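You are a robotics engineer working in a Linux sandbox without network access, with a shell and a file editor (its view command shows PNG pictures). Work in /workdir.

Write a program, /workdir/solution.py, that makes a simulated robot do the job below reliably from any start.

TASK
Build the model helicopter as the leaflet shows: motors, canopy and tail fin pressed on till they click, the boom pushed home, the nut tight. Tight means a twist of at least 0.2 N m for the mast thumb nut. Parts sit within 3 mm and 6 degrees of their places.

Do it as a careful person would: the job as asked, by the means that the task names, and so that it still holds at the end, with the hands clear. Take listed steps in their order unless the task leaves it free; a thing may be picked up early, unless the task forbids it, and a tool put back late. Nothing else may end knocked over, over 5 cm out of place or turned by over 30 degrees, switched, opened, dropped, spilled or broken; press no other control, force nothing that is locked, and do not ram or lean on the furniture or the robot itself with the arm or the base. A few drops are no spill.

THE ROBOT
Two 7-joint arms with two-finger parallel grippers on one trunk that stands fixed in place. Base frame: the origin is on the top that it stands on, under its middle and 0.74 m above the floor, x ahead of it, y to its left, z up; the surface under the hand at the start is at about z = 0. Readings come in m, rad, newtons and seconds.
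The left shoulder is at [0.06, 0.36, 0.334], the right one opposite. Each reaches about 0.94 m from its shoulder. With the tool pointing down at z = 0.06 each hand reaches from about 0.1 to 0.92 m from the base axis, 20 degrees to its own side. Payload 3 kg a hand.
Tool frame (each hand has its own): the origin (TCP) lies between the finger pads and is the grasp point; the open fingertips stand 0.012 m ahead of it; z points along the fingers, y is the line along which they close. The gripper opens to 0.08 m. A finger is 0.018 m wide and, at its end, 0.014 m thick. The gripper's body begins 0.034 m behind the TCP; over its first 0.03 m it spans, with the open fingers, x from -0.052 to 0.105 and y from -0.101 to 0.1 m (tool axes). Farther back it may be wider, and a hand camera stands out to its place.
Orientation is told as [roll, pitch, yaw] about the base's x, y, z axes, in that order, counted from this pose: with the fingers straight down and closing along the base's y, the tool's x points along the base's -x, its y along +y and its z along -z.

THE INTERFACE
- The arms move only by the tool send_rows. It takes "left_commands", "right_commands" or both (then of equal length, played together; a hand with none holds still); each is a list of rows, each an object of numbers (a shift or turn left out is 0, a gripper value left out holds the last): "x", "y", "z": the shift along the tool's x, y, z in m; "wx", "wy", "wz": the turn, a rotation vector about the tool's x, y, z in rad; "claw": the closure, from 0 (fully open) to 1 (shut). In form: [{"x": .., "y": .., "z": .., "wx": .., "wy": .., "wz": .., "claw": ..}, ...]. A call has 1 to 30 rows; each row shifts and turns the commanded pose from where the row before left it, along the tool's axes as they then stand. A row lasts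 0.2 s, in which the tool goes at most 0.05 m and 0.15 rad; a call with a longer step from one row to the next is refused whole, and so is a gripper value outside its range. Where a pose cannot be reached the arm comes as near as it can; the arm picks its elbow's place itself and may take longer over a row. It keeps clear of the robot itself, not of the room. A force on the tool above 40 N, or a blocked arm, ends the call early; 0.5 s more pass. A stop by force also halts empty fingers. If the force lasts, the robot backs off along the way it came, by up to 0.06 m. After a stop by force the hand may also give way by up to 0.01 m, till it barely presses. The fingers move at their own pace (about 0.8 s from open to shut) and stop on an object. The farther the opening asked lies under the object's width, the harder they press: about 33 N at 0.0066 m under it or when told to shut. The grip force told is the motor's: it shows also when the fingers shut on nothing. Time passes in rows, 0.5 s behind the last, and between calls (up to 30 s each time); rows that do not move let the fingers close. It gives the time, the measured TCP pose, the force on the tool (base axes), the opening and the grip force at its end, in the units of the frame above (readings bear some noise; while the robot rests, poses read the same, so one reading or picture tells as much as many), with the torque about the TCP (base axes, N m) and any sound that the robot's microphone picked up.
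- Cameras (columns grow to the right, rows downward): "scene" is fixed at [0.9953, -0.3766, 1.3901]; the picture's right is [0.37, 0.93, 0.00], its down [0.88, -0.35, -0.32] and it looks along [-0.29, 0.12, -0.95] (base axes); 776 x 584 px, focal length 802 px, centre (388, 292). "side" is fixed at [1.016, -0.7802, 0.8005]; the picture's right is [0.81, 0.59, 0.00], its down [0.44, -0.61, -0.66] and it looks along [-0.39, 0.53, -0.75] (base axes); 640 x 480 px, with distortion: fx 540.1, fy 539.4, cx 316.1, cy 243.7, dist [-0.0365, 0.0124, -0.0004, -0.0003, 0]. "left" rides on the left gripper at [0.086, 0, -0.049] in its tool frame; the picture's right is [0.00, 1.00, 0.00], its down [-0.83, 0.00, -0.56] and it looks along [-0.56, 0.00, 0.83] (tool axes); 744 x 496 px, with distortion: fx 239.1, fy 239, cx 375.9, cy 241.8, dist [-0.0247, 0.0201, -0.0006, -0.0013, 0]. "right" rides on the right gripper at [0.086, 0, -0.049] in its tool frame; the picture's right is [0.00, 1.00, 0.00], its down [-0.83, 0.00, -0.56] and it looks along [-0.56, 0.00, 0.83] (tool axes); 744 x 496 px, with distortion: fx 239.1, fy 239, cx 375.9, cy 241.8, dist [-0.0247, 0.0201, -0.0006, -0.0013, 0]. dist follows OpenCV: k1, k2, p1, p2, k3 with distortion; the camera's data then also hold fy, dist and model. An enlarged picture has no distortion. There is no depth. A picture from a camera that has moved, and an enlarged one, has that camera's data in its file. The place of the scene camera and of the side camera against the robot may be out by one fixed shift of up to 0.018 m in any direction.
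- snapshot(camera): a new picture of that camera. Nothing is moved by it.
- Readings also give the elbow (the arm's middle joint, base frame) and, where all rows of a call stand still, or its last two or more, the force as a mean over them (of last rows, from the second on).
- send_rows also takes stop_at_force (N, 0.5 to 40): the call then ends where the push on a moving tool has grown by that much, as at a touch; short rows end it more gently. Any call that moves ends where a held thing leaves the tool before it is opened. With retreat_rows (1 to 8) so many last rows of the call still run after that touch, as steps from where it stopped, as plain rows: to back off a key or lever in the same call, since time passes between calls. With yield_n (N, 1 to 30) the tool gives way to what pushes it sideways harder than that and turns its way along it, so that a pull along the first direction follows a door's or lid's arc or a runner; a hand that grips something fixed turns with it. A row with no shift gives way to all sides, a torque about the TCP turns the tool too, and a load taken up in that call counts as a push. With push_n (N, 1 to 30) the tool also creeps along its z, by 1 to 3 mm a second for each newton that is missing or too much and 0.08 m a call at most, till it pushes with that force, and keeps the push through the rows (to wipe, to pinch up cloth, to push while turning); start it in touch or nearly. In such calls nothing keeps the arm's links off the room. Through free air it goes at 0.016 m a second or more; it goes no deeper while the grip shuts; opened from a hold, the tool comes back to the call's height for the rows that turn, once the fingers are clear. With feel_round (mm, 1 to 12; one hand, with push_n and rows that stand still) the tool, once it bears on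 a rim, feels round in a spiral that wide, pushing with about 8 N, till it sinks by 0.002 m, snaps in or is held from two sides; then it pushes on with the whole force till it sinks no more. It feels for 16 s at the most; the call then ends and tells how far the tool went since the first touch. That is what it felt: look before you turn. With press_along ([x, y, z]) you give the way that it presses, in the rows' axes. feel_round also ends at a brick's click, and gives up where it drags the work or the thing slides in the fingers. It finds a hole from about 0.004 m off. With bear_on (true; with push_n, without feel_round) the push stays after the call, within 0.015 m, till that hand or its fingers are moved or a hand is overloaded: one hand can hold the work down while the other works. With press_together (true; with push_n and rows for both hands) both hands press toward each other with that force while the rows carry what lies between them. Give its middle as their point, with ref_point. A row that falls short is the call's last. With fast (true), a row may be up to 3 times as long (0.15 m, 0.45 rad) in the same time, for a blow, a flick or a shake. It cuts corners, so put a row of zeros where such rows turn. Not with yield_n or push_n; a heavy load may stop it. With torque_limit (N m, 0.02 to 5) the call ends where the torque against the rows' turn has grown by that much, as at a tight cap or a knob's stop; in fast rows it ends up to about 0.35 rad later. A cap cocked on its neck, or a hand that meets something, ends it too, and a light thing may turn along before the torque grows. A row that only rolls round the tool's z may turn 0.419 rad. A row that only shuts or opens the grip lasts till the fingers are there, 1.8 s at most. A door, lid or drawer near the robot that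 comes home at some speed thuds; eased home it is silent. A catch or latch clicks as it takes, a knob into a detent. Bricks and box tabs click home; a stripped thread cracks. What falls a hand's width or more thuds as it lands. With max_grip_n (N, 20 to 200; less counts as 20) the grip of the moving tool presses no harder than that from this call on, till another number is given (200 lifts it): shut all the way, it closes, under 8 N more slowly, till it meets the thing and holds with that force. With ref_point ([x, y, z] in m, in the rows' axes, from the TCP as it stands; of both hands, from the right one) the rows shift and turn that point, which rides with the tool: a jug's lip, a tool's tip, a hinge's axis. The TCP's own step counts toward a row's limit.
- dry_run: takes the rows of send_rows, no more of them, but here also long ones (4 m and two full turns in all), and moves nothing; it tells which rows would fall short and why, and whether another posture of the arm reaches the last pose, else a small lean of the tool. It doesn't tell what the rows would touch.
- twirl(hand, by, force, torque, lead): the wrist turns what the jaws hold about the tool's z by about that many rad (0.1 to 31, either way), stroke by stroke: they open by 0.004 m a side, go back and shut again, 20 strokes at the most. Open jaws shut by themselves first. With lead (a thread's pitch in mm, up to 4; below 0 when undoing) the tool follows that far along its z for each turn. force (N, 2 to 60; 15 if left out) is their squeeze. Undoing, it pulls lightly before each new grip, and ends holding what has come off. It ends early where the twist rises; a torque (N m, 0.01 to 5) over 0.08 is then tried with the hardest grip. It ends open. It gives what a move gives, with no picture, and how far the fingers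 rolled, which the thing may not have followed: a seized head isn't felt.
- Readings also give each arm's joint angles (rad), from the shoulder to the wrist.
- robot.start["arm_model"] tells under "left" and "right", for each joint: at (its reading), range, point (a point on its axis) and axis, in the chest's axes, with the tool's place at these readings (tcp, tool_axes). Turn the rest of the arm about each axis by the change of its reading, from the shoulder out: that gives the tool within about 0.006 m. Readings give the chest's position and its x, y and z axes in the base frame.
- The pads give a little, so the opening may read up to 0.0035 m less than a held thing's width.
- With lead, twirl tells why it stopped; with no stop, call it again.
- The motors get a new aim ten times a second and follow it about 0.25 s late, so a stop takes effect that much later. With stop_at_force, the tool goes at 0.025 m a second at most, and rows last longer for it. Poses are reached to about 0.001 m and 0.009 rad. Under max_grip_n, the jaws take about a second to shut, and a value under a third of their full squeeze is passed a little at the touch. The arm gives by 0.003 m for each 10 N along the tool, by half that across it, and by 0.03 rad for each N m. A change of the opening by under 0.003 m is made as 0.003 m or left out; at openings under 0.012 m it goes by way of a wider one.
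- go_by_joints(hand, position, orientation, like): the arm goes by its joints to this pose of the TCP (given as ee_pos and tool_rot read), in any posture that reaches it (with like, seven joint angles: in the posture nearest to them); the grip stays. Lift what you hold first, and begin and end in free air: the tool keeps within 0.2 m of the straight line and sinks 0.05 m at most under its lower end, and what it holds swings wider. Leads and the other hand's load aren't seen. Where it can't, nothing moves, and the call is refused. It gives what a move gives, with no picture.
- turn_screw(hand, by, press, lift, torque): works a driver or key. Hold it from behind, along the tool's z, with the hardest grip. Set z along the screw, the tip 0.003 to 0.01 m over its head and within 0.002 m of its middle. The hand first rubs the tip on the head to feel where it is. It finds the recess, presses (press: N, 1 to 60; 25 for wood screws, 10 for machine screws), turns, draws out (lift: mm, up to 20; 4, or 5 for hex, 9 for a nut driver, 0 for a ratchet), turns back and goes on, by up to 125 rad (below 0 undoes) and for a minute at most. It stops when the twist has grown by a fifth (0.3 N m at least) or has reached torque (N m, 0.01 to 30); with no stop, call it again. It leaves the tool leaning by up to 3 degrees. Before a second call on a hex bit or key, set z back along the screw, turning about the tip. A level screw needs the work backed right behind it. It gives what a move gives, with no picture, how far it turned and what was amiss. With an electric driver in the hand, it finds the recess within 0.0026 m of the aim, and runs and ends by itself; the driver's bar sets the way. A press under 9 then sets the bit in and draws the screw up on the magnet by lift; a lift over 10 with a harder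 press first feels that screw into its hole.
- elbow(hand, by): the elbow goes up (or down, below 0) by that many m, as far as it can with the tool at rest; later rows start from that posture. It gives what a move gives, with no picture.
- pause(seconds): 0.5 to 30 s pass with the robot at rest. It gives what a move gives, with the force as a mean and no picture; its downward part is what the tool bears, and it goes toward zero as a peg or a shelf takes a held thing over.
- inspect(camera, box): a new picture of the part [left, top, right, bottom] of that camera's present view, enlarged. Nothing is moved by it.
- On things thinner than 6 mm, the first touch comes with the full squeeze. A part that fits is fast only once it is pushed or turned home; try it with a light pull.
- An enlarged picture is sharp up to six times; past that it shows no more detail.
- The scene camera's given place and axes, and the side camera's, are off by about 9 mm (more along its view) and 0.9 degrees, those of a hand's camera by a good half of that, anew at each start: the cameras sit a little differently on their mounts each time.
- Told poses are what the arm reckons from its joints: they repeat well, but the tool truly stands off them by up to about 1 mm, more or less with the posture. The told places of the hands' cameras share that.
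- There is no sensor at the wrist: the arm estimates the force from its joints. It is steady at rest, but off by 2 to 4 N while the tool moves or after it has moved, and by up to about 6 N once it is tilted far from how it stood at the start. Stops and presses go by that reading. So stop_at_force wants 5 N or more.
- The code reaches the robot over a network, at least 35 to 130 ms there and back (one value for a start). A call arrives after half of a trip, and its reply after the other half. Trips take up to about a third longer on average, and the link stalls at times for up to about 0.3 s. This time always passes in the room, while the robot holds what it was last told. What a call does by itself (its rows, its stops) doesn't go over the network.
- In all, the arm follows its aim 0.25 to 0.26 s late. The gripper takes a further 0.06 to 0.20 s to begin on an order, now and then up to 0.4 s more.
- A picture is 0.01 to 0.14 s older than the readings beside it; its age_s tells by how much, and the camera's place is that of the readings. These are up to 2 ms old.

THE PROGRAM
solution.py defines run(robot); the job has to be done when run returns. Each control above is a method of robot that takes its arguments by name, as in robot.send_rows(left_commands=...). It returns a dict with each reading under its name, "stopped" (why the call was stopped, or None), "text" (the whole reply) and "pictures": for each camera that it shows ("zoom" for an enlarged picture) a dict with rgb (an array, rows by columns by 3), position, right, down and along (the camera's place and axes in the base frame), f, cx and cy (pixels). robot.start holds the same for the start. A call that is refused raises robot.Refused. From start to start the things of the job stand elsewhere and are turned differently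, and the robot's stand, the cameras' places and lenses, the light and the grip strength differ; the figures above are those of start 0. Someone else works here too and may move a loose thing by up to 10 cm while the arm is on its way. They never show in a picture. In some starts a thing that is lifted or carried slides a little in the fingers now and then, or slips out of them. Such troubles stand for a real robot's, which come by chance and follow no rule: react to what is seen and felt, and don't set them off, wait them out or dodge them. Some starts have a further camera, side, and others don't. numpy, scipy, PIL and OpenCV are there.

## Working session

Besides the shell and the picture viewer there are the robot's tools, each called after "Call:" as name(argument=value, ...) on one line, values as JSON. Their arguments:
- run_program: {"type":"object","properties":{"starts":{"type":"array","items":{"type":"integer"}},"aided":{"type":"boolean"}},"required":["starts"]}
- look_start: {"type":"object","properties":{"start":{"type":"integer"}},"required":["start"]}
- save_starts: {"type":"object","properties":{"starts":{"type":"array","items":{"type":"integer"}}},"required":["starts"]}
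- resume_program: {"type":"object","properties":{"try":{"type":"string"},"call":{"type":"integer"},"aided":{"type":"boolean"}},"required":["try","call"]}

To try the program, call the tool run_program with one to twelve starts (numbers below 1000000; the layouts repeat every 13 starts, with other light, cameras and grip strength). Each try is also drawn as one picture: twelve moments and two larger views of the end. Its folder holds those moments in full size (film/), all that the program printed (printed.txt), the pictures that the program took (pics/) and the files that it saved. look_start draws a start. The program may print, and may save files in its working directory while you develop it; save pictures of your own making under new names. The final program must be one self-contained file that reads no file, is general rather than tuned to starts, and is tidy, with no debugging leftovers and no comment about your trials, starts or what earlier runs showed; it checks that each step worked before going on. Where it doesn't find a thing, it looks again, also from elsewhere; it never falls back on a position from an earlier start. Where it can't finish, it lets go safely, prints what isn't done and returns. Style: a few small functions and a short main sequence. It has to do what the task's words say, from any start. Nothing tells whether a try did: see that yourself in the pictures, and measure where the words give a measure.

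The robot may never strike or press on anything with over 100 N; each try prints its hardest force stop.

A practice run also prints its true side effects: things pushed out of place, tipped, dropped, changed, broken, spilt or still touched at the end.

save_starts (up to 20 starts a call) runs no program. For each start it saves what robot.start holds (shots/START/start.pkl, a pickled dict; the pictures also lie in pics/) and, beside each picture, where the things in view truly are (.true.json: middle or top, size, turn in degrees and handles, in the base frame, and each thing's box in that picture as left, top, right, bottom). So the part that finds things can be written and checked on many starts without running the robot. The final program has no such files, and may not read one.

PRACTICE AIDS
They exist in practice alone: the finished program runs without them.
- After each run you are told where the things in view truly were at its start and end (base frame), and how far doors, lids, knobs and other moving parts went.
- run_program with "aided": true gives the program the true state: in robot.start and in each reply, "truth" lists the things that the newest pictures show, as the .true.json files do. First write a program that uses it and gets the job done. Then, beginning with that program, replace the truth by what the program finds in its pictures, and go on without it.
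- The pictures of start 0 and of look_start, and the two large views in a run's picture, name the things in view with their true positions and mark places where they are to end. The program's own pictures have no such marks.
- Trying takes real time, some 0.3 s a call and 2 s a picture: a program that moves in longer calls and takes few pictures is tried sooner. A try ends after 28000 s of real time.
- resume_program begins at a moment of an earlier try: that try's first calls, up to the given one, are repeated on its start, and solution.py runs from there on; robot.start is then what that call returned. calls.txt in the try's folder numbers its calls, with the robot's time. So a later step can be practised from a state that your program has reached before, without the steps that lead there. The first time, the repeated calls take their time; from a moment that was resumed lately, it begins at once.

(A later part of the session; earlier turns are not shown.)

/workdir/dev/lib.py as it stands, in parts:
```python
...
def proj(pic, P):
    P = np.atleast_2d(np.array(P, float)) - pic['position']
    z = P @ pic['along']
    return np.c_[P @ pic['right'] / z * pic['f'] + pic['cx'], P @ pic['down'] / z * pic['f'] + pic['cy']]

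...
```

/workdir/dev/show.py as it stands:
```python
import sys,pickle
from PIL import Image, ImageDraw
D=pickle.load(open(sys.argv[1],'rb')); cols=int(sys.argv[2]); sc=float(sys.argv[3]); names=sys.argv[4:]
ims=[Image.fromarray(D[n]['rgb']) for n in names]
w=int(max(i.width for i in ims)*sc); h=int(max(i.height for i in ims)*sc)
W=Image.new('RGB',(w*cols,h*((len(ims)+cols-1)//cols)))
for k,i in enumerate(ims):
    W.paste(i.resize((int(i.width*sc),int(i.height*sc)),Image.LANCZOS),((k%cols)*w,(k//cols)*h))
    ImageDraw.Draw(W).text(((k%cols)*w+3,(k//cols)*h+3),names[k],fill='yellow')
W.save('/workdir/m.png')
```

View /workdir/m.png

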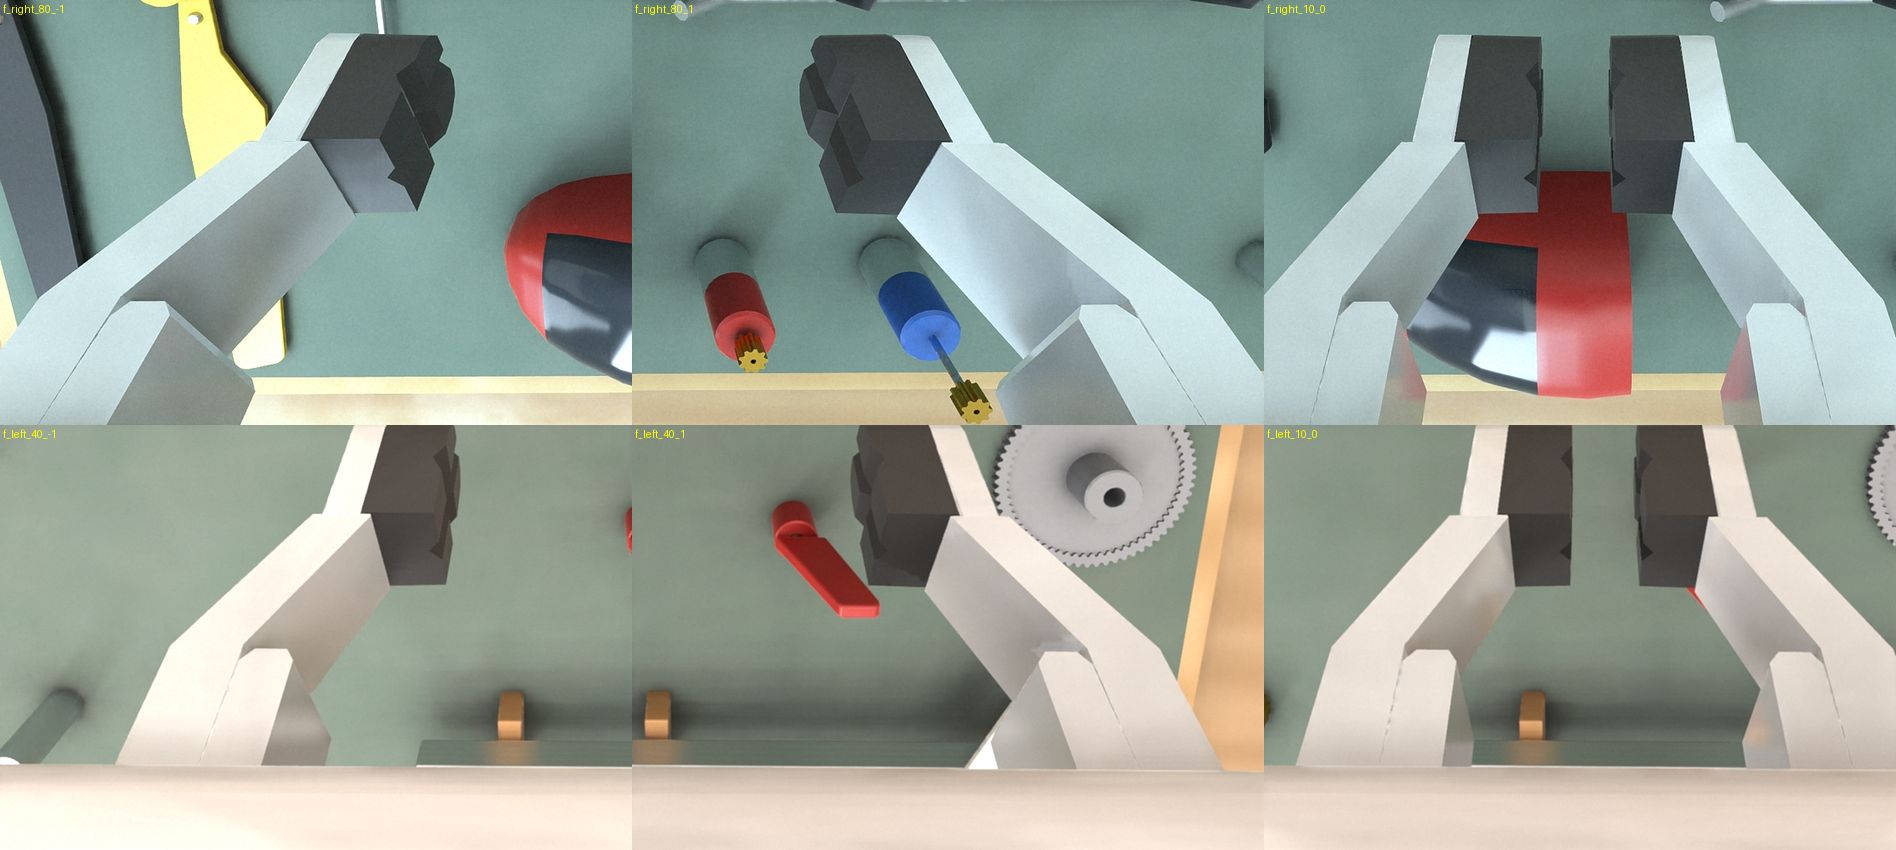

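```bash
cd /workdir; python3 dev/show.py runs/004_start3/D.pkl 4 0.66 red_a blue_a swash_a sleeve_a nut_a nut_b canopy_a canopy_b canopy_c battery_a bar_b bar_a_0 yellow_b yellow_a_0 black_b_0 yellow_a
```

```text
(no output)
```

View /workdir/m.png

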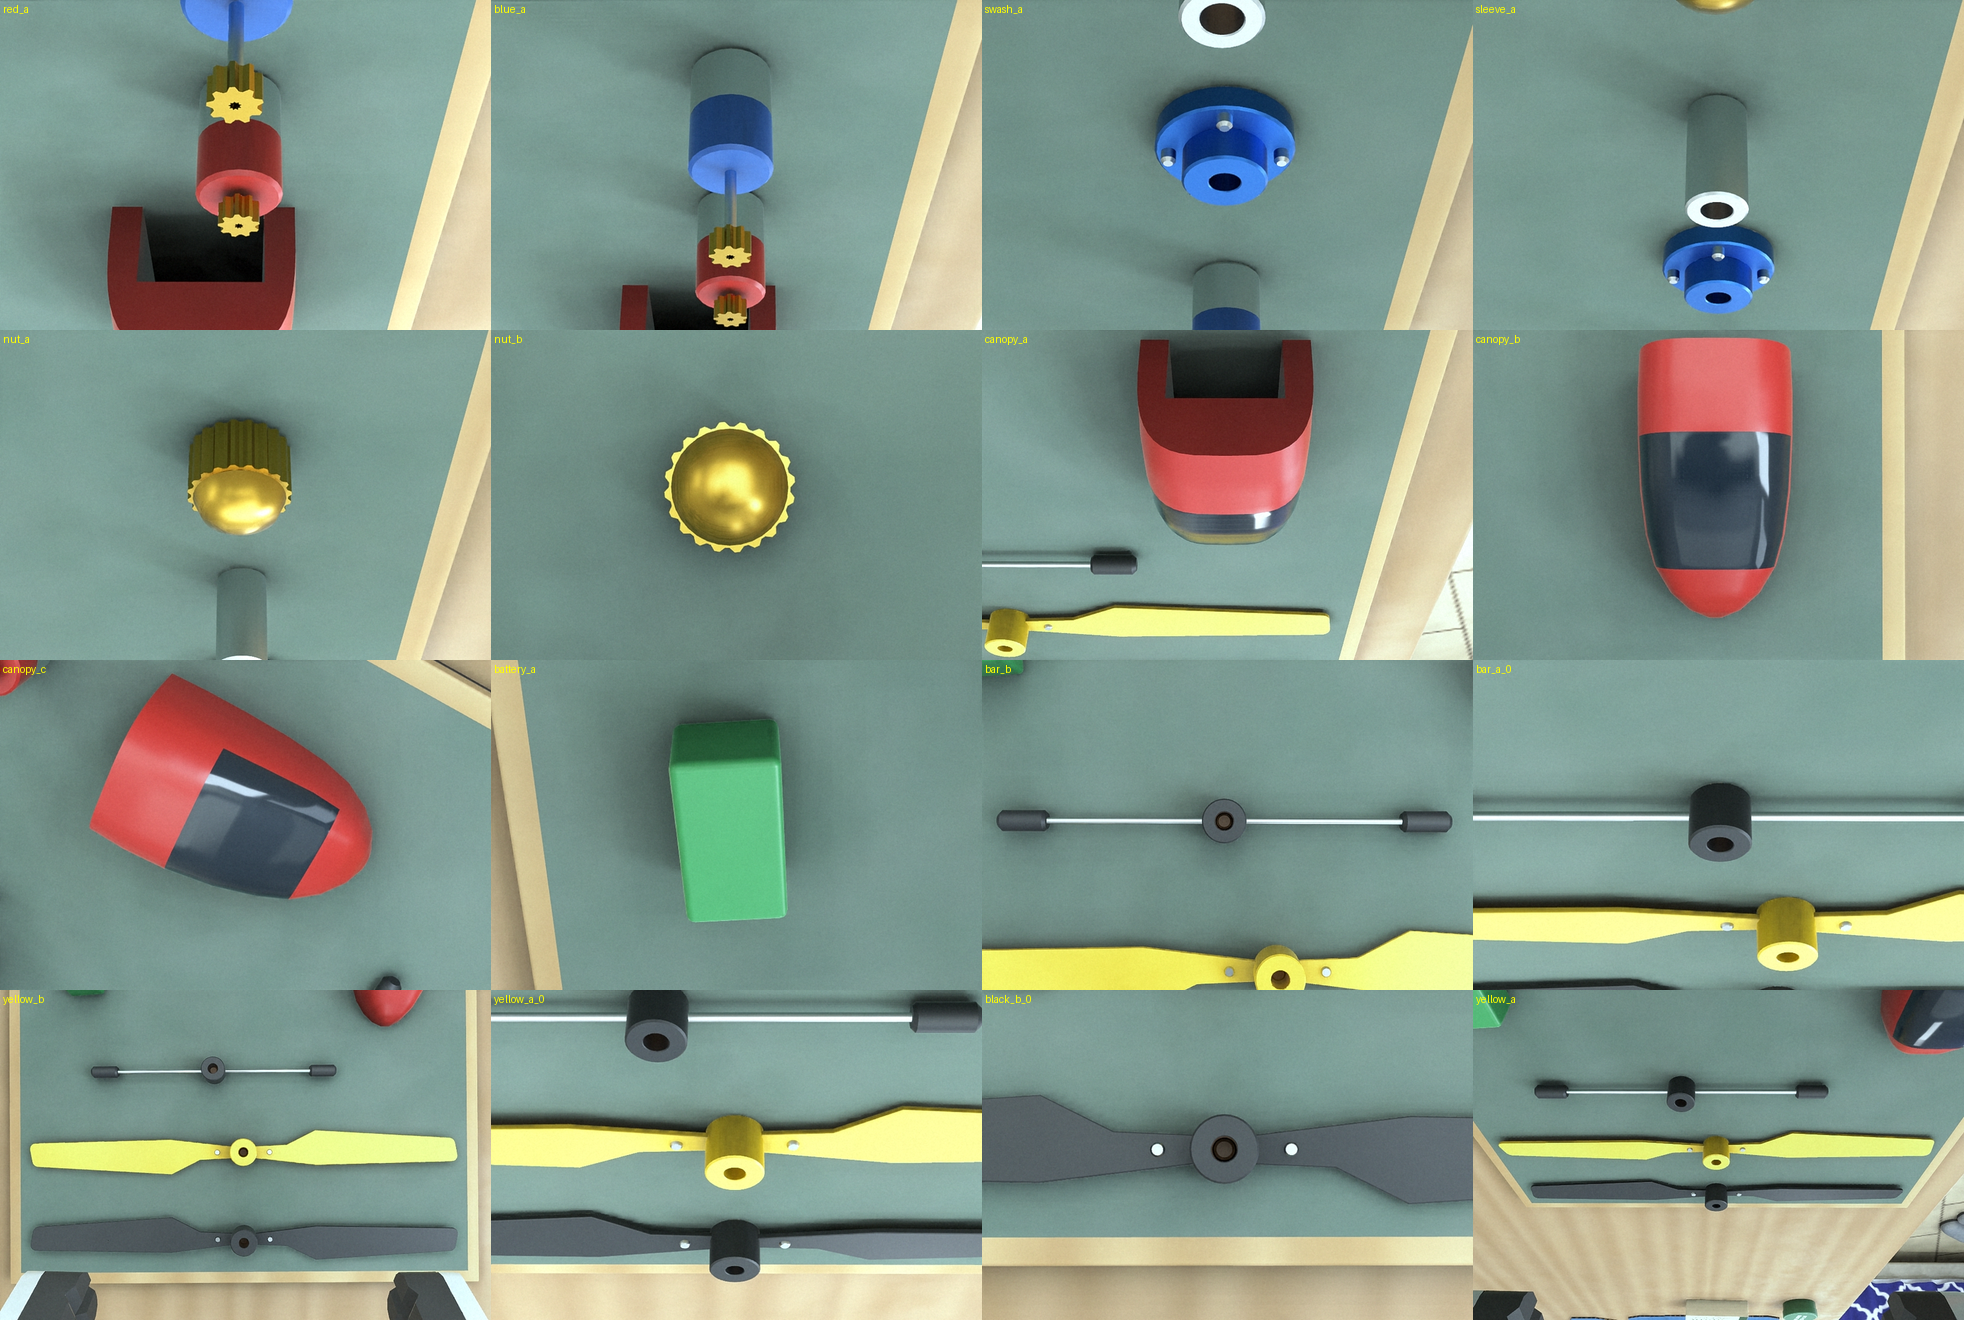

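```bash
cd /workdir; python3 dev/show.py runs/004_start3/D.pkl 4 0.66 white_a white_b grey_a grey_b fin_a fin_b fin_c boom_b boom_a boom_a_0 boom_a_1 boom_c boom_b_0 boom_c_0 boom_c_1 l3
```

```text
(no output)
```

View /workdir/m.png

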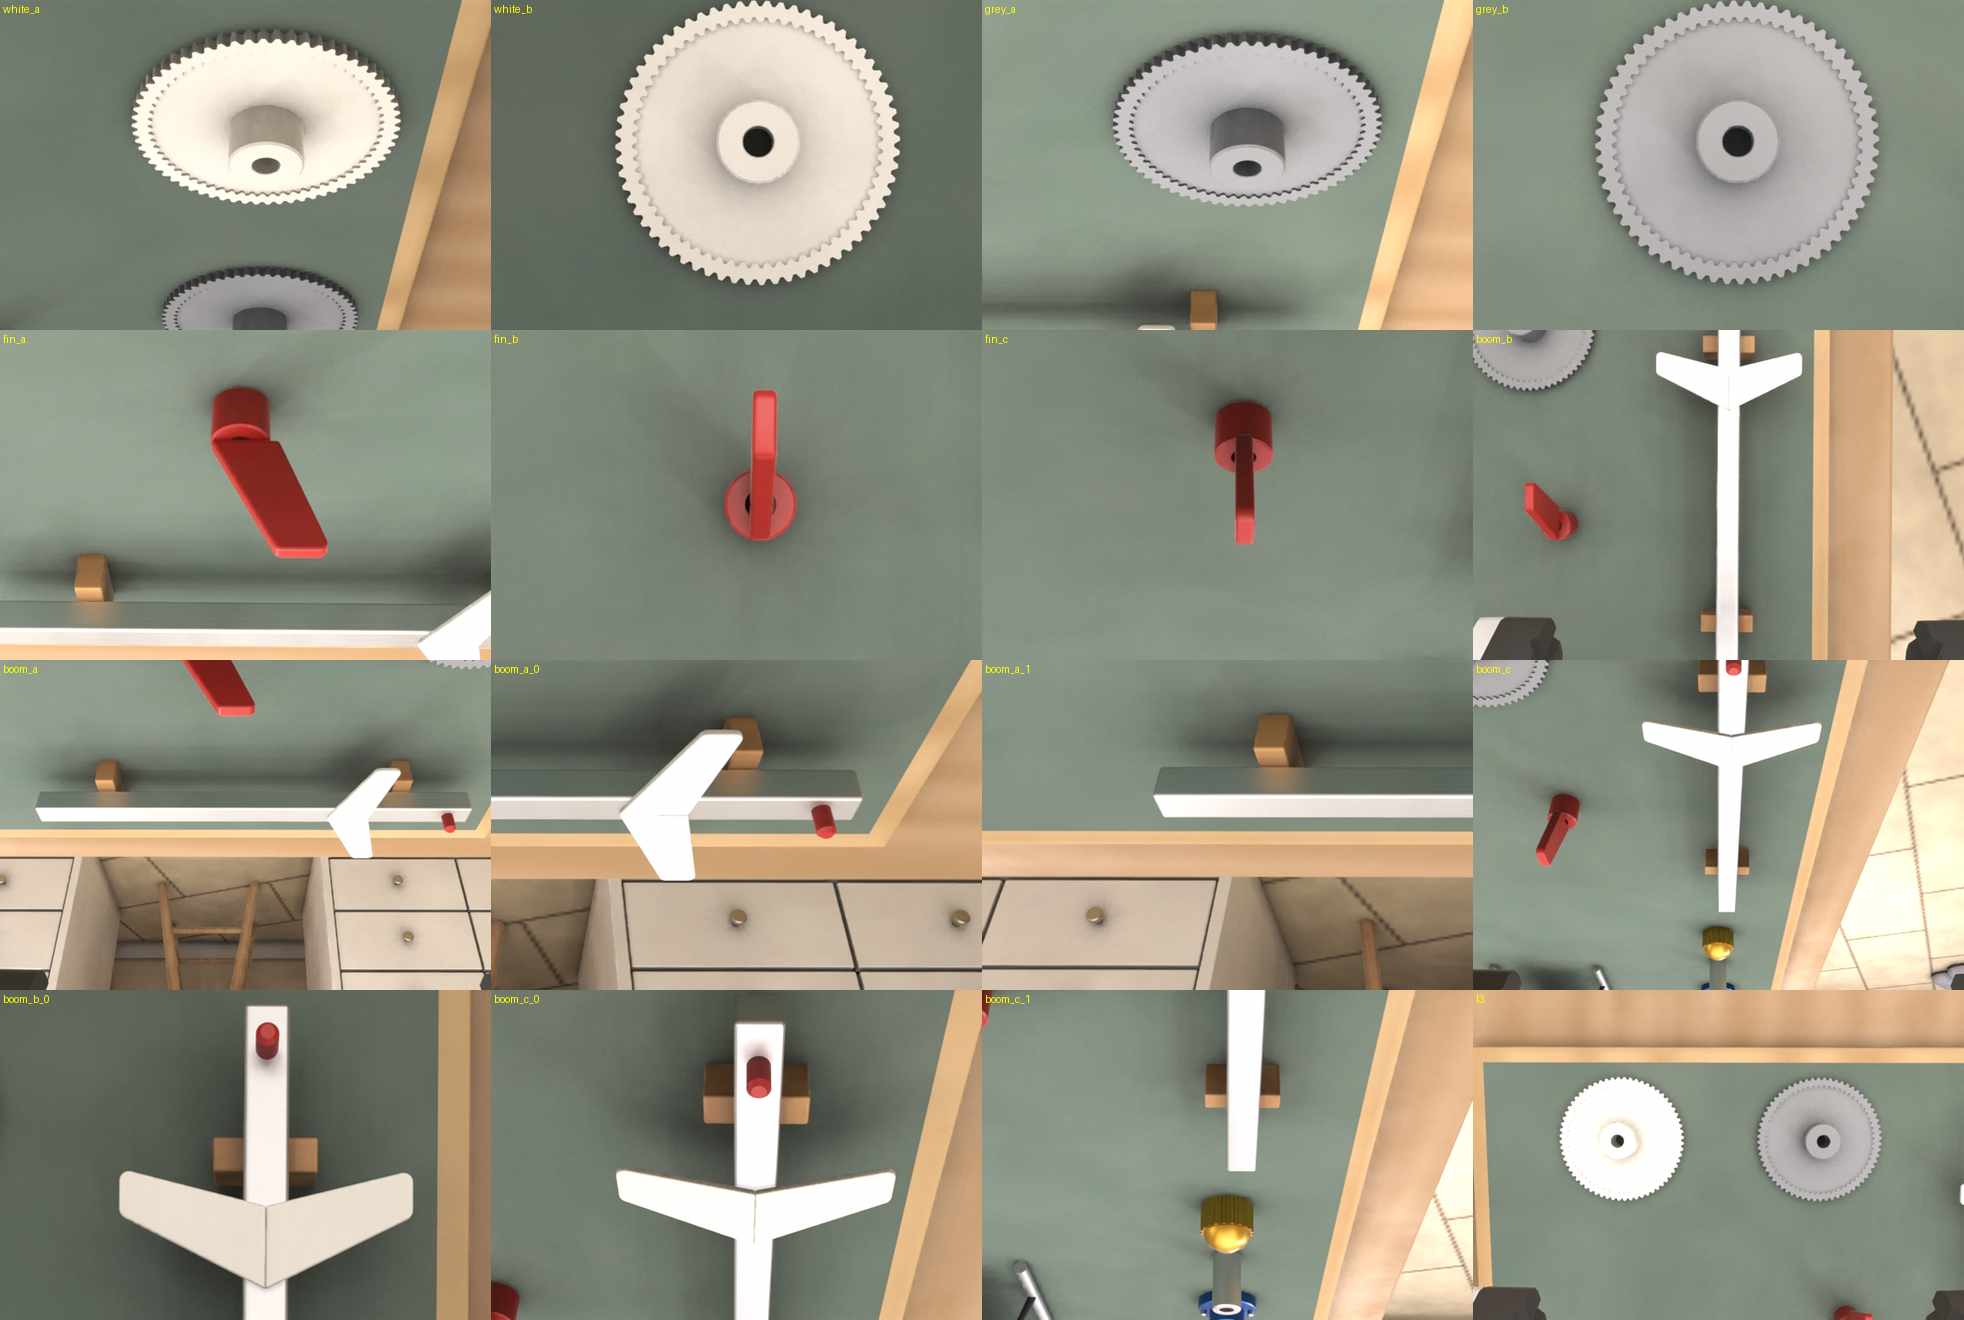

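```bash
cd /workdir; cat > dev/geo.py <<'EOF'
import math, pickle
import numpy as np, cv2
from scipy.spatial.transform import Rotation as Rot
from scipy.optimize import least_squares
DOWN = np.diag([-1.0, 1.0, -1.0])
def frame(p=(0,0,0), w=(0,0,0)):
    T = np.eye(4); T[:3,:3] = Rot.from_rotvec(w).as_matrix(); T[:3,3] = p; return T
def app(T, P): return np.asarray(P) @ T[:3,:3].T + T[:3,3]
inv = np.linalg.inv
def unit(v): return v / (np.linalg.norm(v, axis=-1, keepdims=True) + 1e-12)
def camT(pic):
    T = np.eye(4); T[:3,:3] = Rot.from_matrix(np.c_[pic['right'], pic['down'], pic['along']]).as_matrix(); T[:3,3] = pic['position']; return T
def toolT(pic):
    T = np.eye(4); T[:3,3], T[:3,:3] = pic['tool']; return T
def px(pic, C, P):
    Q = app(inv(C), P); return Q[...,:2] / Q[...,2:] * pic['f'] + [pic['cx'], pic['cy']]
def ray(pic, C, uv):
    return unit(C[:3,:3] @ [(uv[0]-pic['cx'])/pic['f'], (uv[1]-pic['cy'])/pic['f'], 1])
def onplane(pic, C, uv, z, ax=2):
    d = ray(pic, C, uv); return C[:3,3] + d * (z - C[ax,3]) / d[ax]
def tri(obs):
    A = np.zeros((3,3)); b = np.zeros(3)
    for pic, C, uv in obs:
        d = ray(pic, C, uv); M = np.eye(3) - np.outer(d, d); A += M; b += M @ C[:3,3]
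    return np.linalg.solve(A, b)
# lofts, mm
def lathe(prof, x=0, y=0, n=32):
    a = np.arange(n) * 2*np.pi/n
    return np.array([np.c_[x + r*np.cos(a), y + r*np.sin(a), np.full(n, z)] for r, z in prof])
def prism(poly, lo, hi, ax=2):
    poly = np.array(poly, float)
    return np.array([np.insert(poly, ax, v, axis=1) for v in (lo, hi)])
def box(x0,x1,y0,y1,z0,z1): return prism([(x0,y0),(x1,y0),(x1,y1),(x0,y1)], z0, z1)
def disc(r, z, x=0, y=0): return lathe([(r, z), (r, z+0.02)], x, y)
def rod(prof, y=0, z=0): return lathe(prof, y, z, 16)[..., [2,0,1]]
class Shape:
    def __init__(s, lofts, counts=None, step=1.0):
        E = []; s.hulls = []
        for V in lofts:
            V = np.asarray(V, float) / 1000; W = np.roll(V, -1, 1); c = V.mean((0,1)); n = V.shape[1]
            side = unit(np.cross(W[1:] - V[:-1], V[1:] - W[:-1]))
            cap = unit(np.cross(V, W).sum(1))[[0,-1]]
            N = np.concatenate([np.tile(cap[0], (1,n,1)), side, np.tile(cap[1], (1,n,1))])
            A = np.concatenate([V[:1], V])
            N = N * np.sign(((A - c) * N).sum(-1, keepdims=True))
            E += [np.stack([V, W, N[:-1], N[1:]], 2).reshape(-1,4,3), np.stack([V[:-1], V[1:], N[1:-1], np.roll(N[1:-1],1,1)], 2).reshape(-1,4,3)]
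            Nn = N.reshape(-1,3)[n-1:len(N)*n-n+1]
            s.hulls.append((Nn, (V.reshape(-1,3) @ Nn.T).max(0)))
        E = np.concatenate(E)
        L = np.linalg.norm(E[:,1]-E[:,0], axis=1)
        s.counts = np.where(L < 1e-4, 0, np.ceil(L*1000/step)).astype(int) if counts is None else counts
        t = np.concatenate([(np.arange(k)+.5)/k for k in s.counts if k])[:,None]
        E = np.repeat(E, s.counts, 0)
        s.P = E[:,0]*(1-t) + E[:,1]*t; s.tan = unit(E[:,1]-E[:,0]); s.n1 = E[:,2]; s.n2 = E[:,3]
        s.sharp = (s.n1*s.n2).sum(1) < 0.8
    def hides(s, P, eye):
        hid = np.zeros(len(P), bool)
        for N, d in s.hulls:
            a = d - 1e-4 - P @ N.T; b = (eye - P) @ N.T
            t = a / np.where(np.abs(b) < 1e-12, 1e-12, b)
            hid |= np.where(b < 0, t, 0).max(1).clip(0) < np.where(b >= 0, t, 1).min(1).clip(max=1)
        return hid
    def visible(s, eye, others=()):
        v = eye - s.P; f1 = (v*s.n1).sum(1) > 0; f2 = (v*s.n2).sum(1) > 0
        i = np.flatnonzero((f1 != f2) | (s.sharp & f1))
        i = i[~s.hides(s.P[i], eye)]
        for sh, T in others: i = i[~sh.hides(app(T, s.P[i]), app(T, eye))]
        return i
def edges(pic, q, n, R):
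    if 'img' not in pic: pic['img'] = cv2.GaussianBlur(np.sqrt(pic['rgb'].astype(np.float32)+10), (0,0), 0.8)
    s = np.arange(-R-2, R+2.1, 0.5); t = np.c_[-n[:,1], n[:,0]]
    prof = sum(cv2.remap(pic['img'], (q[:,None] + s[:,None]*n[:,None] + k*t[:,None] - 0.5).astype(np.float32), None, cv2.INTER_CUBIC, borderMode=cv2.BORDER_REPLICATE) for k in (-1.5,0,1.5))/3
    g = np.linalg.norm(prof[:,4:] - prof[:,:-4], axis=2); s = s[2:-2]
    peak = (g[:,1:-1] >= g[:,:-2]) & (g[:,1:-1] > g[:,2:])
    sc = peak * np.sqrt(g[:,1:-1]) * np.exp(-0.5*(s[1:-1]/(0.7*R))**2)
    k = sc.argmax(1) + 1; i = np.arange(len(q))
    a, b, c = g[i,k-1], g[i,k], g[i,k+1]
    d = s[k] + 0.25*(a-c)/np.minimum(a-2*b+c, -1e-6)
    H, W = pic['rgb'].shape[:2]
    ok = (sc.max(1) > 0) & (b > 0.35) & (q > 4).all(1) & (q < [W-4, H-4]).all(1)
    return d, ok, b
def bundle(p, free, scene, Rs=(12,8,5,3,2), verbose=True):
    """scene(p)-> list of (pic, C, lofts-key, lofts, T)"""
    keys = free
    def pack(): return np.concatenate([np.atleast_1d(p[k]).astype(float) for k in keys])
    def unpack(x):
        j = 0
        for k in keys:
            n = np.size(p[k]); p[k] = x[j:j+n].copy() if np.ndim(p[k]) else float(x[j]); j += n
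    for R in Rs:
        M = []; cnt = {}; sh = {}
        for pic, C, key, lofts, T in scene(p):
            if key not in sh: sh[key] = Shape(lofts); cnt[key] = sh[key].counts
            S = sh[key]; i = S.visible(app(inv(T), C[:3,3]))
            q = px(pic, C, app(T, S.P[i])); H, W = pic['rgb'].shape[:2]
            ins = (q > 4).all(1) & (q < [W-4, H-4]).all(1); i = i[ins]; q = q[ins]
            if len(i) == 0: M.append((i, q, q)); continue
            t = unit(px(pic, C, app(T, S.P[i] + 1e-4*S.tan[i])) - q); n = np.c_[-t[:,1], t[:,0]]
            d, ok, g = edges(pic, q, n, R)
            M.append((i[ok], (q + d[:,None]*n)[ok], n[ok]))
        x0 = pack()
        def res(x):
            unpack(x); out = []; sh = {}
            for (pic, C, key, lofts, T), (i, m, n) in zip(scene(p), M):
                if key not in sh: sh[key] = Shape(lofts, cnt[key])
                out.append(((px(pic, C, app(T, sh[key].P[i])) - m) * n).sum(1))
            return np.concatenate(out + [(x - x0)*0.3])
        x = x0.copy()
        r = res(x); J = np.array([(res(x + 1e-3*e) - r)/1e-3 for e in np.eye(len(x))]).T
        dx = np.zeros(len(x))
        for it in range(10):
            rr = r + J @ dx; w = 1/(1 + (rr/(0.25*R))**2); w[-len(x):] = 1
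            dx = np.linalg.solve(J.T @ (J*w[:,None]), -J.T @ (w*r))
        r = res(x + dx)
    if verbose: print('n', len(r), 'median', np.median(np.abs(r)).round(3), {k: np.round(p[k], 2).tolist() for k in keys})
    return r
def overlay(items, out='/workdir/m.png', cols=2, sc=1.0):
    ims = {}
    for pic, C, key, lofts, T in items:
        im = ims.setdefault(id(pic), cv2.resize(pic['rgb'], None, fx=sc, fy=sc, interpolation=cv2.INTER_AREA if sc < 1 else cv2.INTER_CUBIC))
        S = Shape(lofts); i = S.visible(app(inv(T), C[:3,3]))
        for u in px(pic, C, app(T, S.P[i])) * sc - 0.5:
            if np.abs(u).max() < 5000: cv2.circle(im, (int(u[0]*16), int(u[1]*16)), 10, (255,0,255), -1, cv2.LINE_AA, 4)
    ims = list(ims.values()); h = max(i.shape[0] for i in ims); w = max(i.shape[1] for i in ims)
    W = np.zeros((h*((len(ims)+cols-1)//cols), w*cols, 3), np.uint8)
    for k, i in enumerate(ims): W[(k//cols)*h:(k//cols)*h+i.shape[0], (k%cols)*w:(k%cols)*w+i.shape[1]] = i
    cv2.imwrite(out, W[..., ::-1])
def mm(v6): return frame(np.array(v6[:3])/1000, np.radians(v6[3:6]))
EOF
cat > dev/c1.py <<'EOF'
from geo import *
np.set_printoptions(suppress=True, precision=5, linewidth=150)
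D = pickle.load(open('/workdir/runs/004_start3/D.pkl','rb'))
print({k:v for k,v in D['k0'].items() if k not in ('rgb','truth')})
for h in ('left','right'):
    Ms = [inv(toolT(p)) @ camT(p) for p in D.values() if p['hand']==h]
    print(h, np.mean(Ms,0), np.std(Ms,0)[:3,3])
D0 = pickle.load(open('/workdir/runs/003_start3/D.pkl','rb'))
p = D0['c3']; C = camT(p)
for n,uv,z in [('red',(282,245),.052),('blue',(460,245),.052),('redo',(313,245),.052),('redi',(306,245),.052),('deck',(104,188),.04),('deck',(578,300),.04),('tray',(123,210),.046),('tray',(246,280),.046),('blk',(500,221),.06),('blk',(592,269),.06),('skid',(570,149),.012),('skid',(570,333),.012),('skid',(190,149),.012)]:
    print(n, (onplane(p,C,uv,z)-[.56,-.2,0])*1000)
def cen(pic, col):
    im = pic['rgb'].astype(float)
    m = (im[...,0] > 1.8*im[...,1]) if col=='r' else (im[...,2] > 1.45*im[...,1])
    n, lab, st, ce = cv2.connectedComponentsWithStats(m.astype(np.uint8))
    e = px(pic, camT(pic), np.array([.56,-.2+(-.035 if col=='r' else .035),.048]))
    k = [i for i in range(1,n) if st[i,4]>300 and np.linalg.norm(ce[i]-e)<70]
    ys,xs = np.nonzero(np.isin(lab,k)); return np.array([xs.min()+xs.max()+1, ys.min()+ys.max()+1])/2
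K = [D['k%d'%i] for i in range(11)]
obs = [(p,c,cen(p,c)) for p in K for c in 'rb']
def f(x):
    return np.concatenate([px(p, camT(p)@mm(x[:6]), (x[6:9] if c=='r' else x[9:12])/1000)-uv for p,c,uv in obs]+[x[3:6]*0.5])
s = least_squares(f, [0]*6+[560,-235,48,560,-165,48], loss='soft_l1'); print(s.x, np.abs(s.fun).round(1))
EOF
cd dev; python3 c1.py
```

```text
{'position': array([ 0.374 , -0.2004,  0.322 ]), 'right': array([-0.0021,  1.    , -0.0007]), 'down': array([0.8281, 0.0021, 0.5606]), 'along': array([ 0.5606,  0.0006, -0.8281]), 'f': 1080.3, 'cx': 370.8, 'cy': 244.4, 'age_s': 0.04, 'tool': (array([ 0.4596, -0.2004,  0.2729]), array([[-1.   , -0.002, -0.002],
       [-0.002,  1.   , -0.   ],
       [ 0.002, -0.   , -1.   ]])), 'hand': 'right', 'q': [0.051, -0.288, 0.325, 2.532, 0.117, 0.89, 0.288]}
left [[ 0.00087 -0.82687 -0.56238  0.08582]
 [ 1.       0.00086  0.00029  0.00009]
 [ 0.00024 -0.56238  0.82688 -0.0482 ]
 [ 0.       0.       0.       1.     ]] [0.00037 0.00022 0.00035]
right [[ 0.00054 -0.82672 -0.56261  0.08613]
 [ 1.       0.00047  0.00027  0.00004]
 [ 0.00004 -0.56261  0.82672 -0.04899]
 [ 0.       0.       0.       1.     ]] [0.00019 0.00023 0.0004 ]
red [ -1.85905 -35.75281  52.     ]
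blue [-1.66215 35.9211  52.     ]
redo [ -1.82475 -23.2698   52.     ]
redi [ -1.8325  -26.08853  52.     ]
deck [ -25.37767 -111.35434   40.     ]
deck [22.12374 86.98858 40.     ]
tray [ -16.14656 -101.55829   46.     ]
tray [ 12.77405 -51.42513  46.     ]
blk [-11.36073  50.60047  60.     ]
blk [ 7.56268 86.78685 60.     ]
skid [-43.45754  90.51841  12.     ]
skid [40.63761 91.26973 12.     ]
skid [-43.93599 -82.09856  12.     ]
[   2.55877    3.13838    4.29684    0.36386   -0.53073   -0.22979  559.37623 -235.78376   46.89596  559.10829 -164.21988   47.55155] [1.4 2.8 0.5 3.2 0.3 0.3 5.7 3.3 0.2 0.3 0.7 2.6 0.1 0.8 0.8 0.9 0.9 0.5 0.6 0.9 0.  0.9 0.5 0.9 1.1 1.4 0.8 0.1 0.4 2.8 0.4 2.  0.  0.8 0.8 0.2 0.1
 2.4 0.2 8.7 0.5 0.5 0.1 3.9 0.2 0.3 0.1]
```

```bash
cd /workdir/dev; cat > c2.py <<'EOF'
from geo import *
np.set_printoptions(suppress=True, precision=2, linewidth=150)
D = pickle.load(open('/workdir/runs/004_start3/D.pkl','rb'))
M0=None
for n,p in D.items():
    M = inv(toolT(p)) @ camT(p)
    if M0 is None: M0=M
    if n[0] in 'fkl' or n.startswith('boom'): print(n, M[:3,3]*1000, np.degrees(Rot.from_matrix(M0[:3,:3].T@M[:3,:3]).as_rotvec()), p.get('opening'), p['age_s'])
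for s in range(13):
    d=pickle.load(open(f'/workdir/shots/{s}/start.pkl','rb'))
    o=[]
    for h in ('left','right'):
        p=d['pictures'][h]; p['tool']=(d[h+'_ee_pos'],Rot.from_euler('xyz',d[h+'_tool_rot']).as_matrix()@DOWN)
        M = inv(toolT(p)) @ camT(p); o+=[M[:3,3]*1000, np.degrees(Rot.from_matrix(M0[:3,:3].T@M[:3,:3]).as_rotvec())]
    print(s,*o)
EOF
python3 c2.py
```

```text
k0 [ 85.7    0.17 -48.93] [0. 0. 0.] None 0.04
k1 [ 85.82  -0.25 -49.17] [ 0.01  0.06 -0.04] None 0.027
k2 [ 86.1  -0.2 -49.4] [ 0.05  0.04 -0.01] None 0.032
k3 [ 85.83  -0.12 -49.36] [ 0.03  0.   -0.05] None 0.02
k4 [ 86.15   0.03 -48.89] [-0.02  0.02 -0.02] None 0.025
k5 [ 86.12  -0.58 -48.67] [ 0.11  0.12 -0.29] None 0.027
k6 [ 86.23   0.12 -48.94] [-0.03  0.03 -0.01] None 0.042
k7 [ 86.02  -0.05 -49.24] [-0.05 -0.02 -0.08] None 0.046
k8 [ 85.93   0.11 -48.75] [ 0.01  0.06 -0.04] None 0.037
k9 [ 85.9   -0.05 -48.93] [-0.08  0.05  0.02] None 0.024
k10 [ 86.04   0.18 -48.77] [-0.1   0.04  0.01] None 0.036
f_right_80_-1 [ 86.18   0.17 -49.05] [-0.04  0.07  0.01] 0.08 0.045
f_right_80_1 [ 86.22   0.17 -49.14] [-0.04  0.07  0.  ] 0.08 0.022
f_right_40_-1 [ 86.1    0.21 -49.04] [ 0.01  0.09 -0.05] 0.04 0.014
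f_right_40_1 [ 86.1    0.21 -49.04] [ 0.01  0.09 -0.05] 0.04 0.024
f_right_10_0 [ 86.13   0.21 -49.14] [ 0.01  0.09 -0.05] 0.0099 0.016
f_left_80_-1 [ 85.25   0.2  -48.27] [0.   0.03 0.02] 0.08 0.035
f_left_80_1 [ 85.25   0.2  -48.27] [0.   0.03 0.02] 0.08 0.045
f_left_40_-1 [ 85.29   0.1  -48.36] [0.   0.03 0.02] 0.04 0.037
f_left_40_1 [ 85.25   0.1  -48.27] [0.   0.03 0.02] 0.04 0.037
f_left_10_0 [ 85.29   0.1  -48.36] [-0.01  0.03  0.02] 0.0099 0.039
l0 [ 85.54  -0.06 -48.58] [-0.03  0.03 -0.06] None 0.036
l1 [ 85.49  -0.43 -48.29] [ 0.01  0.08 -0.04] None 0.017
l2 [ 85.85   0.17 -48.1 ] [0.02 0.05 0.  ] None 0.017
l3 [ 86.42   0.03 -47.58] [-0.03  0.01 -0.1 ] None 0.036
l4 [ 85.82  -0.55 -47.76] [-0.05  0.01 -0.05] None 0.016
l5 [ 85.69  -0.08 -48.23] [ 0.02  0.01 -0.03] None 0.028
l6 [ 85.89   0.17 -48.35] [-0.03  0.07 -0.03] None 0.04
l7 [ 85.78   0.07 -48.37] [-0.07  0.06 -0.03] None 0.029
fin_a [ 86.21   0.05 -48.6 ] [ 0.07  0.06 -0.03] None 0.027
fin_b [ 86.36  -0.08 -47.06] [-0.01 -0.04 -0.03] None 0.024
fin_c [ 86.4    0.58 -48.37] [-0.02  0.11  0.06] None 0.048
boom_a [ 85.78   0.05 -48.56] [ 0.08  0.16 -0.02] None 0.043
boom_a_0 [ 85.87  -0.05 -48.6 ] [ 0.09  0.16 -0.03] None 0.019
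boom_a_1 [ 85.87  -0.05 -48.6 ] [ 0.09  0.16 -0.03] None 0.029
boom_b [ 85.48   0.16 -47.9 ] [-0.03  0.01  0.01] None 0.036
boom_b_0 [ 85.53   0.16 -47.62] [-0.05 -0.    0.01] None 0.046
boom_b_1 [ 85.59   0.26 -47.71] [-0.07  0.01  0.02] None 0.022
boom_c [ 86.54   0.18 -48.2 ] [-0.1   0.01 -0.13] None 0.017
boom_c_0 [ 86.31   0.18 -48.22] [-0.1   0.   -0.12] None 0.026
boom_c_1 [ 86.28   0.18 -48.32] [-0.09  0.01 -0.11] None 0.036
0 [ 85.7   -0.13 -48.3 ] [-0.09  0.07  0.14] [ 85.7   -0.47 -48.87] [0.01 0.13 0.04]
1 [ 85.8    0.38 -48.2 ] [-0.02 -0.04  0.05] [ 85.9   -0.07 -49.1 ] [ 0.05  0.02 -0.05]
2 [ 86.2    0.   -48.27] [ 0.01 -0.03 -0.01] [ 85.8   -0.3  -49.27] [ 0.09 -0.   -0.04]
3 [ 85.7   0.4 -48.5] [-0.02  0.07 -0.05] [ 85.8    0.07 -48.93] [ 0.01  0.01 -0.  ]
4 [ 86.1  -0.1 -48.4] [-0.01  0.13 -0.06] [ 85.8  -0.2 -49. ] [ 0.01  0.15 -0.06]
5 [ 86.    0.3 -48.1] [0.   0.08 0.  ] [ 86.1    0.03 -49.2 ] [-0.05  0.15 -0.01]
6 [ 85.7    0.29 -48.3 ] [-0.02  0.08  0.05] [ 86.     0.15 -48.83] [-0.01  0.01  0.03]
7 [ 86.2   -0.02 -48.17] [ 0.14  0.07 -0.02] [ 86.2   0.  -48.8] [ 0.06  0.09 -0.11]
8 [ 86.5  -0.6 -47.9] [-0.07  0.08  0.09] [ 86.1    0.17 -49.  ] [-0.06  0.02  0.15]
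9 [ 87.1  -0.4 -48. ] [-0.05  0.05  0.13] [ 86.3   -0.06 -49.13] [-0.11  0.02  0.06]
10 [ 86.39   0.16 -48.35] [-0.11  0.05 -0.04] [ 86.1   -0.13 -49.  ] [-0.1  -0.01  0.01]
11 [ 85.8   0.  -48.2] [-0.02  0.05 -0.06] [ 85.7  -0.1 -49.5] [-0.04  0.03 -0.09]
12 [ 85.4  -0.3 -48.1] [-0.12 -0.02  0.01] [ 86.2  -0.3 -49.4] [-0.08  0.02  0.04]
```

```bash
cd /workdir/dev; cat > c3.py <<'EOF'
from geo import *
np.set_printoptions(suppress=True, precision=2, linewidth=150)
D = pickle.load(open('/workdir/runs/004_start3/D.pkl','rb'))
K = [D['k%d'%i] for i in range(11)]
p = dict(cam=np.array([2.56,3.14,4.3,.36,-.53,-.23]), pose=np.array([559.3,-200,9,0,0,90.]), ru=35.8, rz=42., ro=12.5, ri=9.7, dz=32., d0=-111., d1=87., dw=23.5,
  t0=-101.5,t1=-51.3,tw=14.5,tz=37.5,b0=50.5,b1=87.,bw=9.5,bz=50., cz=63., cr=8.,cr0=10.,mr=3., sk=42., sr=2.5, s1=91., wall=2.)
def chassis(p):
    g = type('o',(),p)
    L = [box(g.d0,g.d1,-g.dw,g.dw,g.dz-3,g.dz), box(g.b0,g.b1,-g.bw,g.bw,g.dz,g.bz), box(g.t0,g.t1,-g.tw,g.tw,g.dz,g.tz), box(g.t0+g.wall,g.t1-g.wall,-g.tw+g.wall,g.tw-g.wall,g.tz,g.tz+.02),
         lathe([(g.cr0,g.dz),(g.cr,g.cz)]), lathe([(g.mr,g.cz),(g.mr,180)])]
    for s in (-1,1):
        L += [lathe([(g.ro,g.dz),(g.ro,g.rz)], s*g.ru), disc(g.ri,g.rz,s*g.ru), rod([(g.sr,-80),(g.sr,g.s1)], s*g.sk, g.sr)]
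    return L
def scene(p):
    L = chassis(p); T = mm(p['pose'])
    return [(k, camT(k)@mm(p['cam']), 'c', L, T) for k in K]
if __name__=='__main__':
    dims=[k for k in p if k not in ('cam','pose')]
    bundle(p, ['pose','rz','dz','tz','bz','cz'], scene, (14,10,8))
    bundle(p, ['cam','pose']+dims, scene, (8,6,4,3,2,2))
    pickle.dump(p, open('p_ch.pkl','wb'))
    S=scene(p); overlay([S[i] for i in (0,2,6,9)], sc=1.3)
EOF
time python3 c3.py
```

```text
n 27446 median 1.363 {'pose': [559.07, -200.3, 8.21, 0.04, 0.57, 90.28], 'rz': 43.12, 'dz': 32.03, 'tz': 34.56, 'bz': 51.38, 'cz': 62.36}
n 26989 median 0.502 {'cam': [1.45, 1.99, 0.58, 0.17, -0.32, 0.19], 'pose': [559.07, -200.07, 8.47, 0.15, 0.28, 89.85], 'ru': 35.95, 'rz': 42.93, 'ro': 12.35, 'ri': 9.3, 'dz': 31.56, 'd0': -111.62, 'd1': 86.58, 'dw': 23.67, 't0': -100.83, 't1': -52.54, 'tw': 13.63, 'tz': 36.04, 'b0': 50.98, 'b1': 86.96, 'bw': 9.51, 'bz': 51.09, 'cz': 62.29, 'cr': 8.97, 'cr0': 10.83, 'mr': 2.95, 'sk': 41.97, 'sr': 2.57, 's1': 90.1, 'wall': 0.32}
real	0m5.410s
user	0m6.348s
sys	0m0.239s
```

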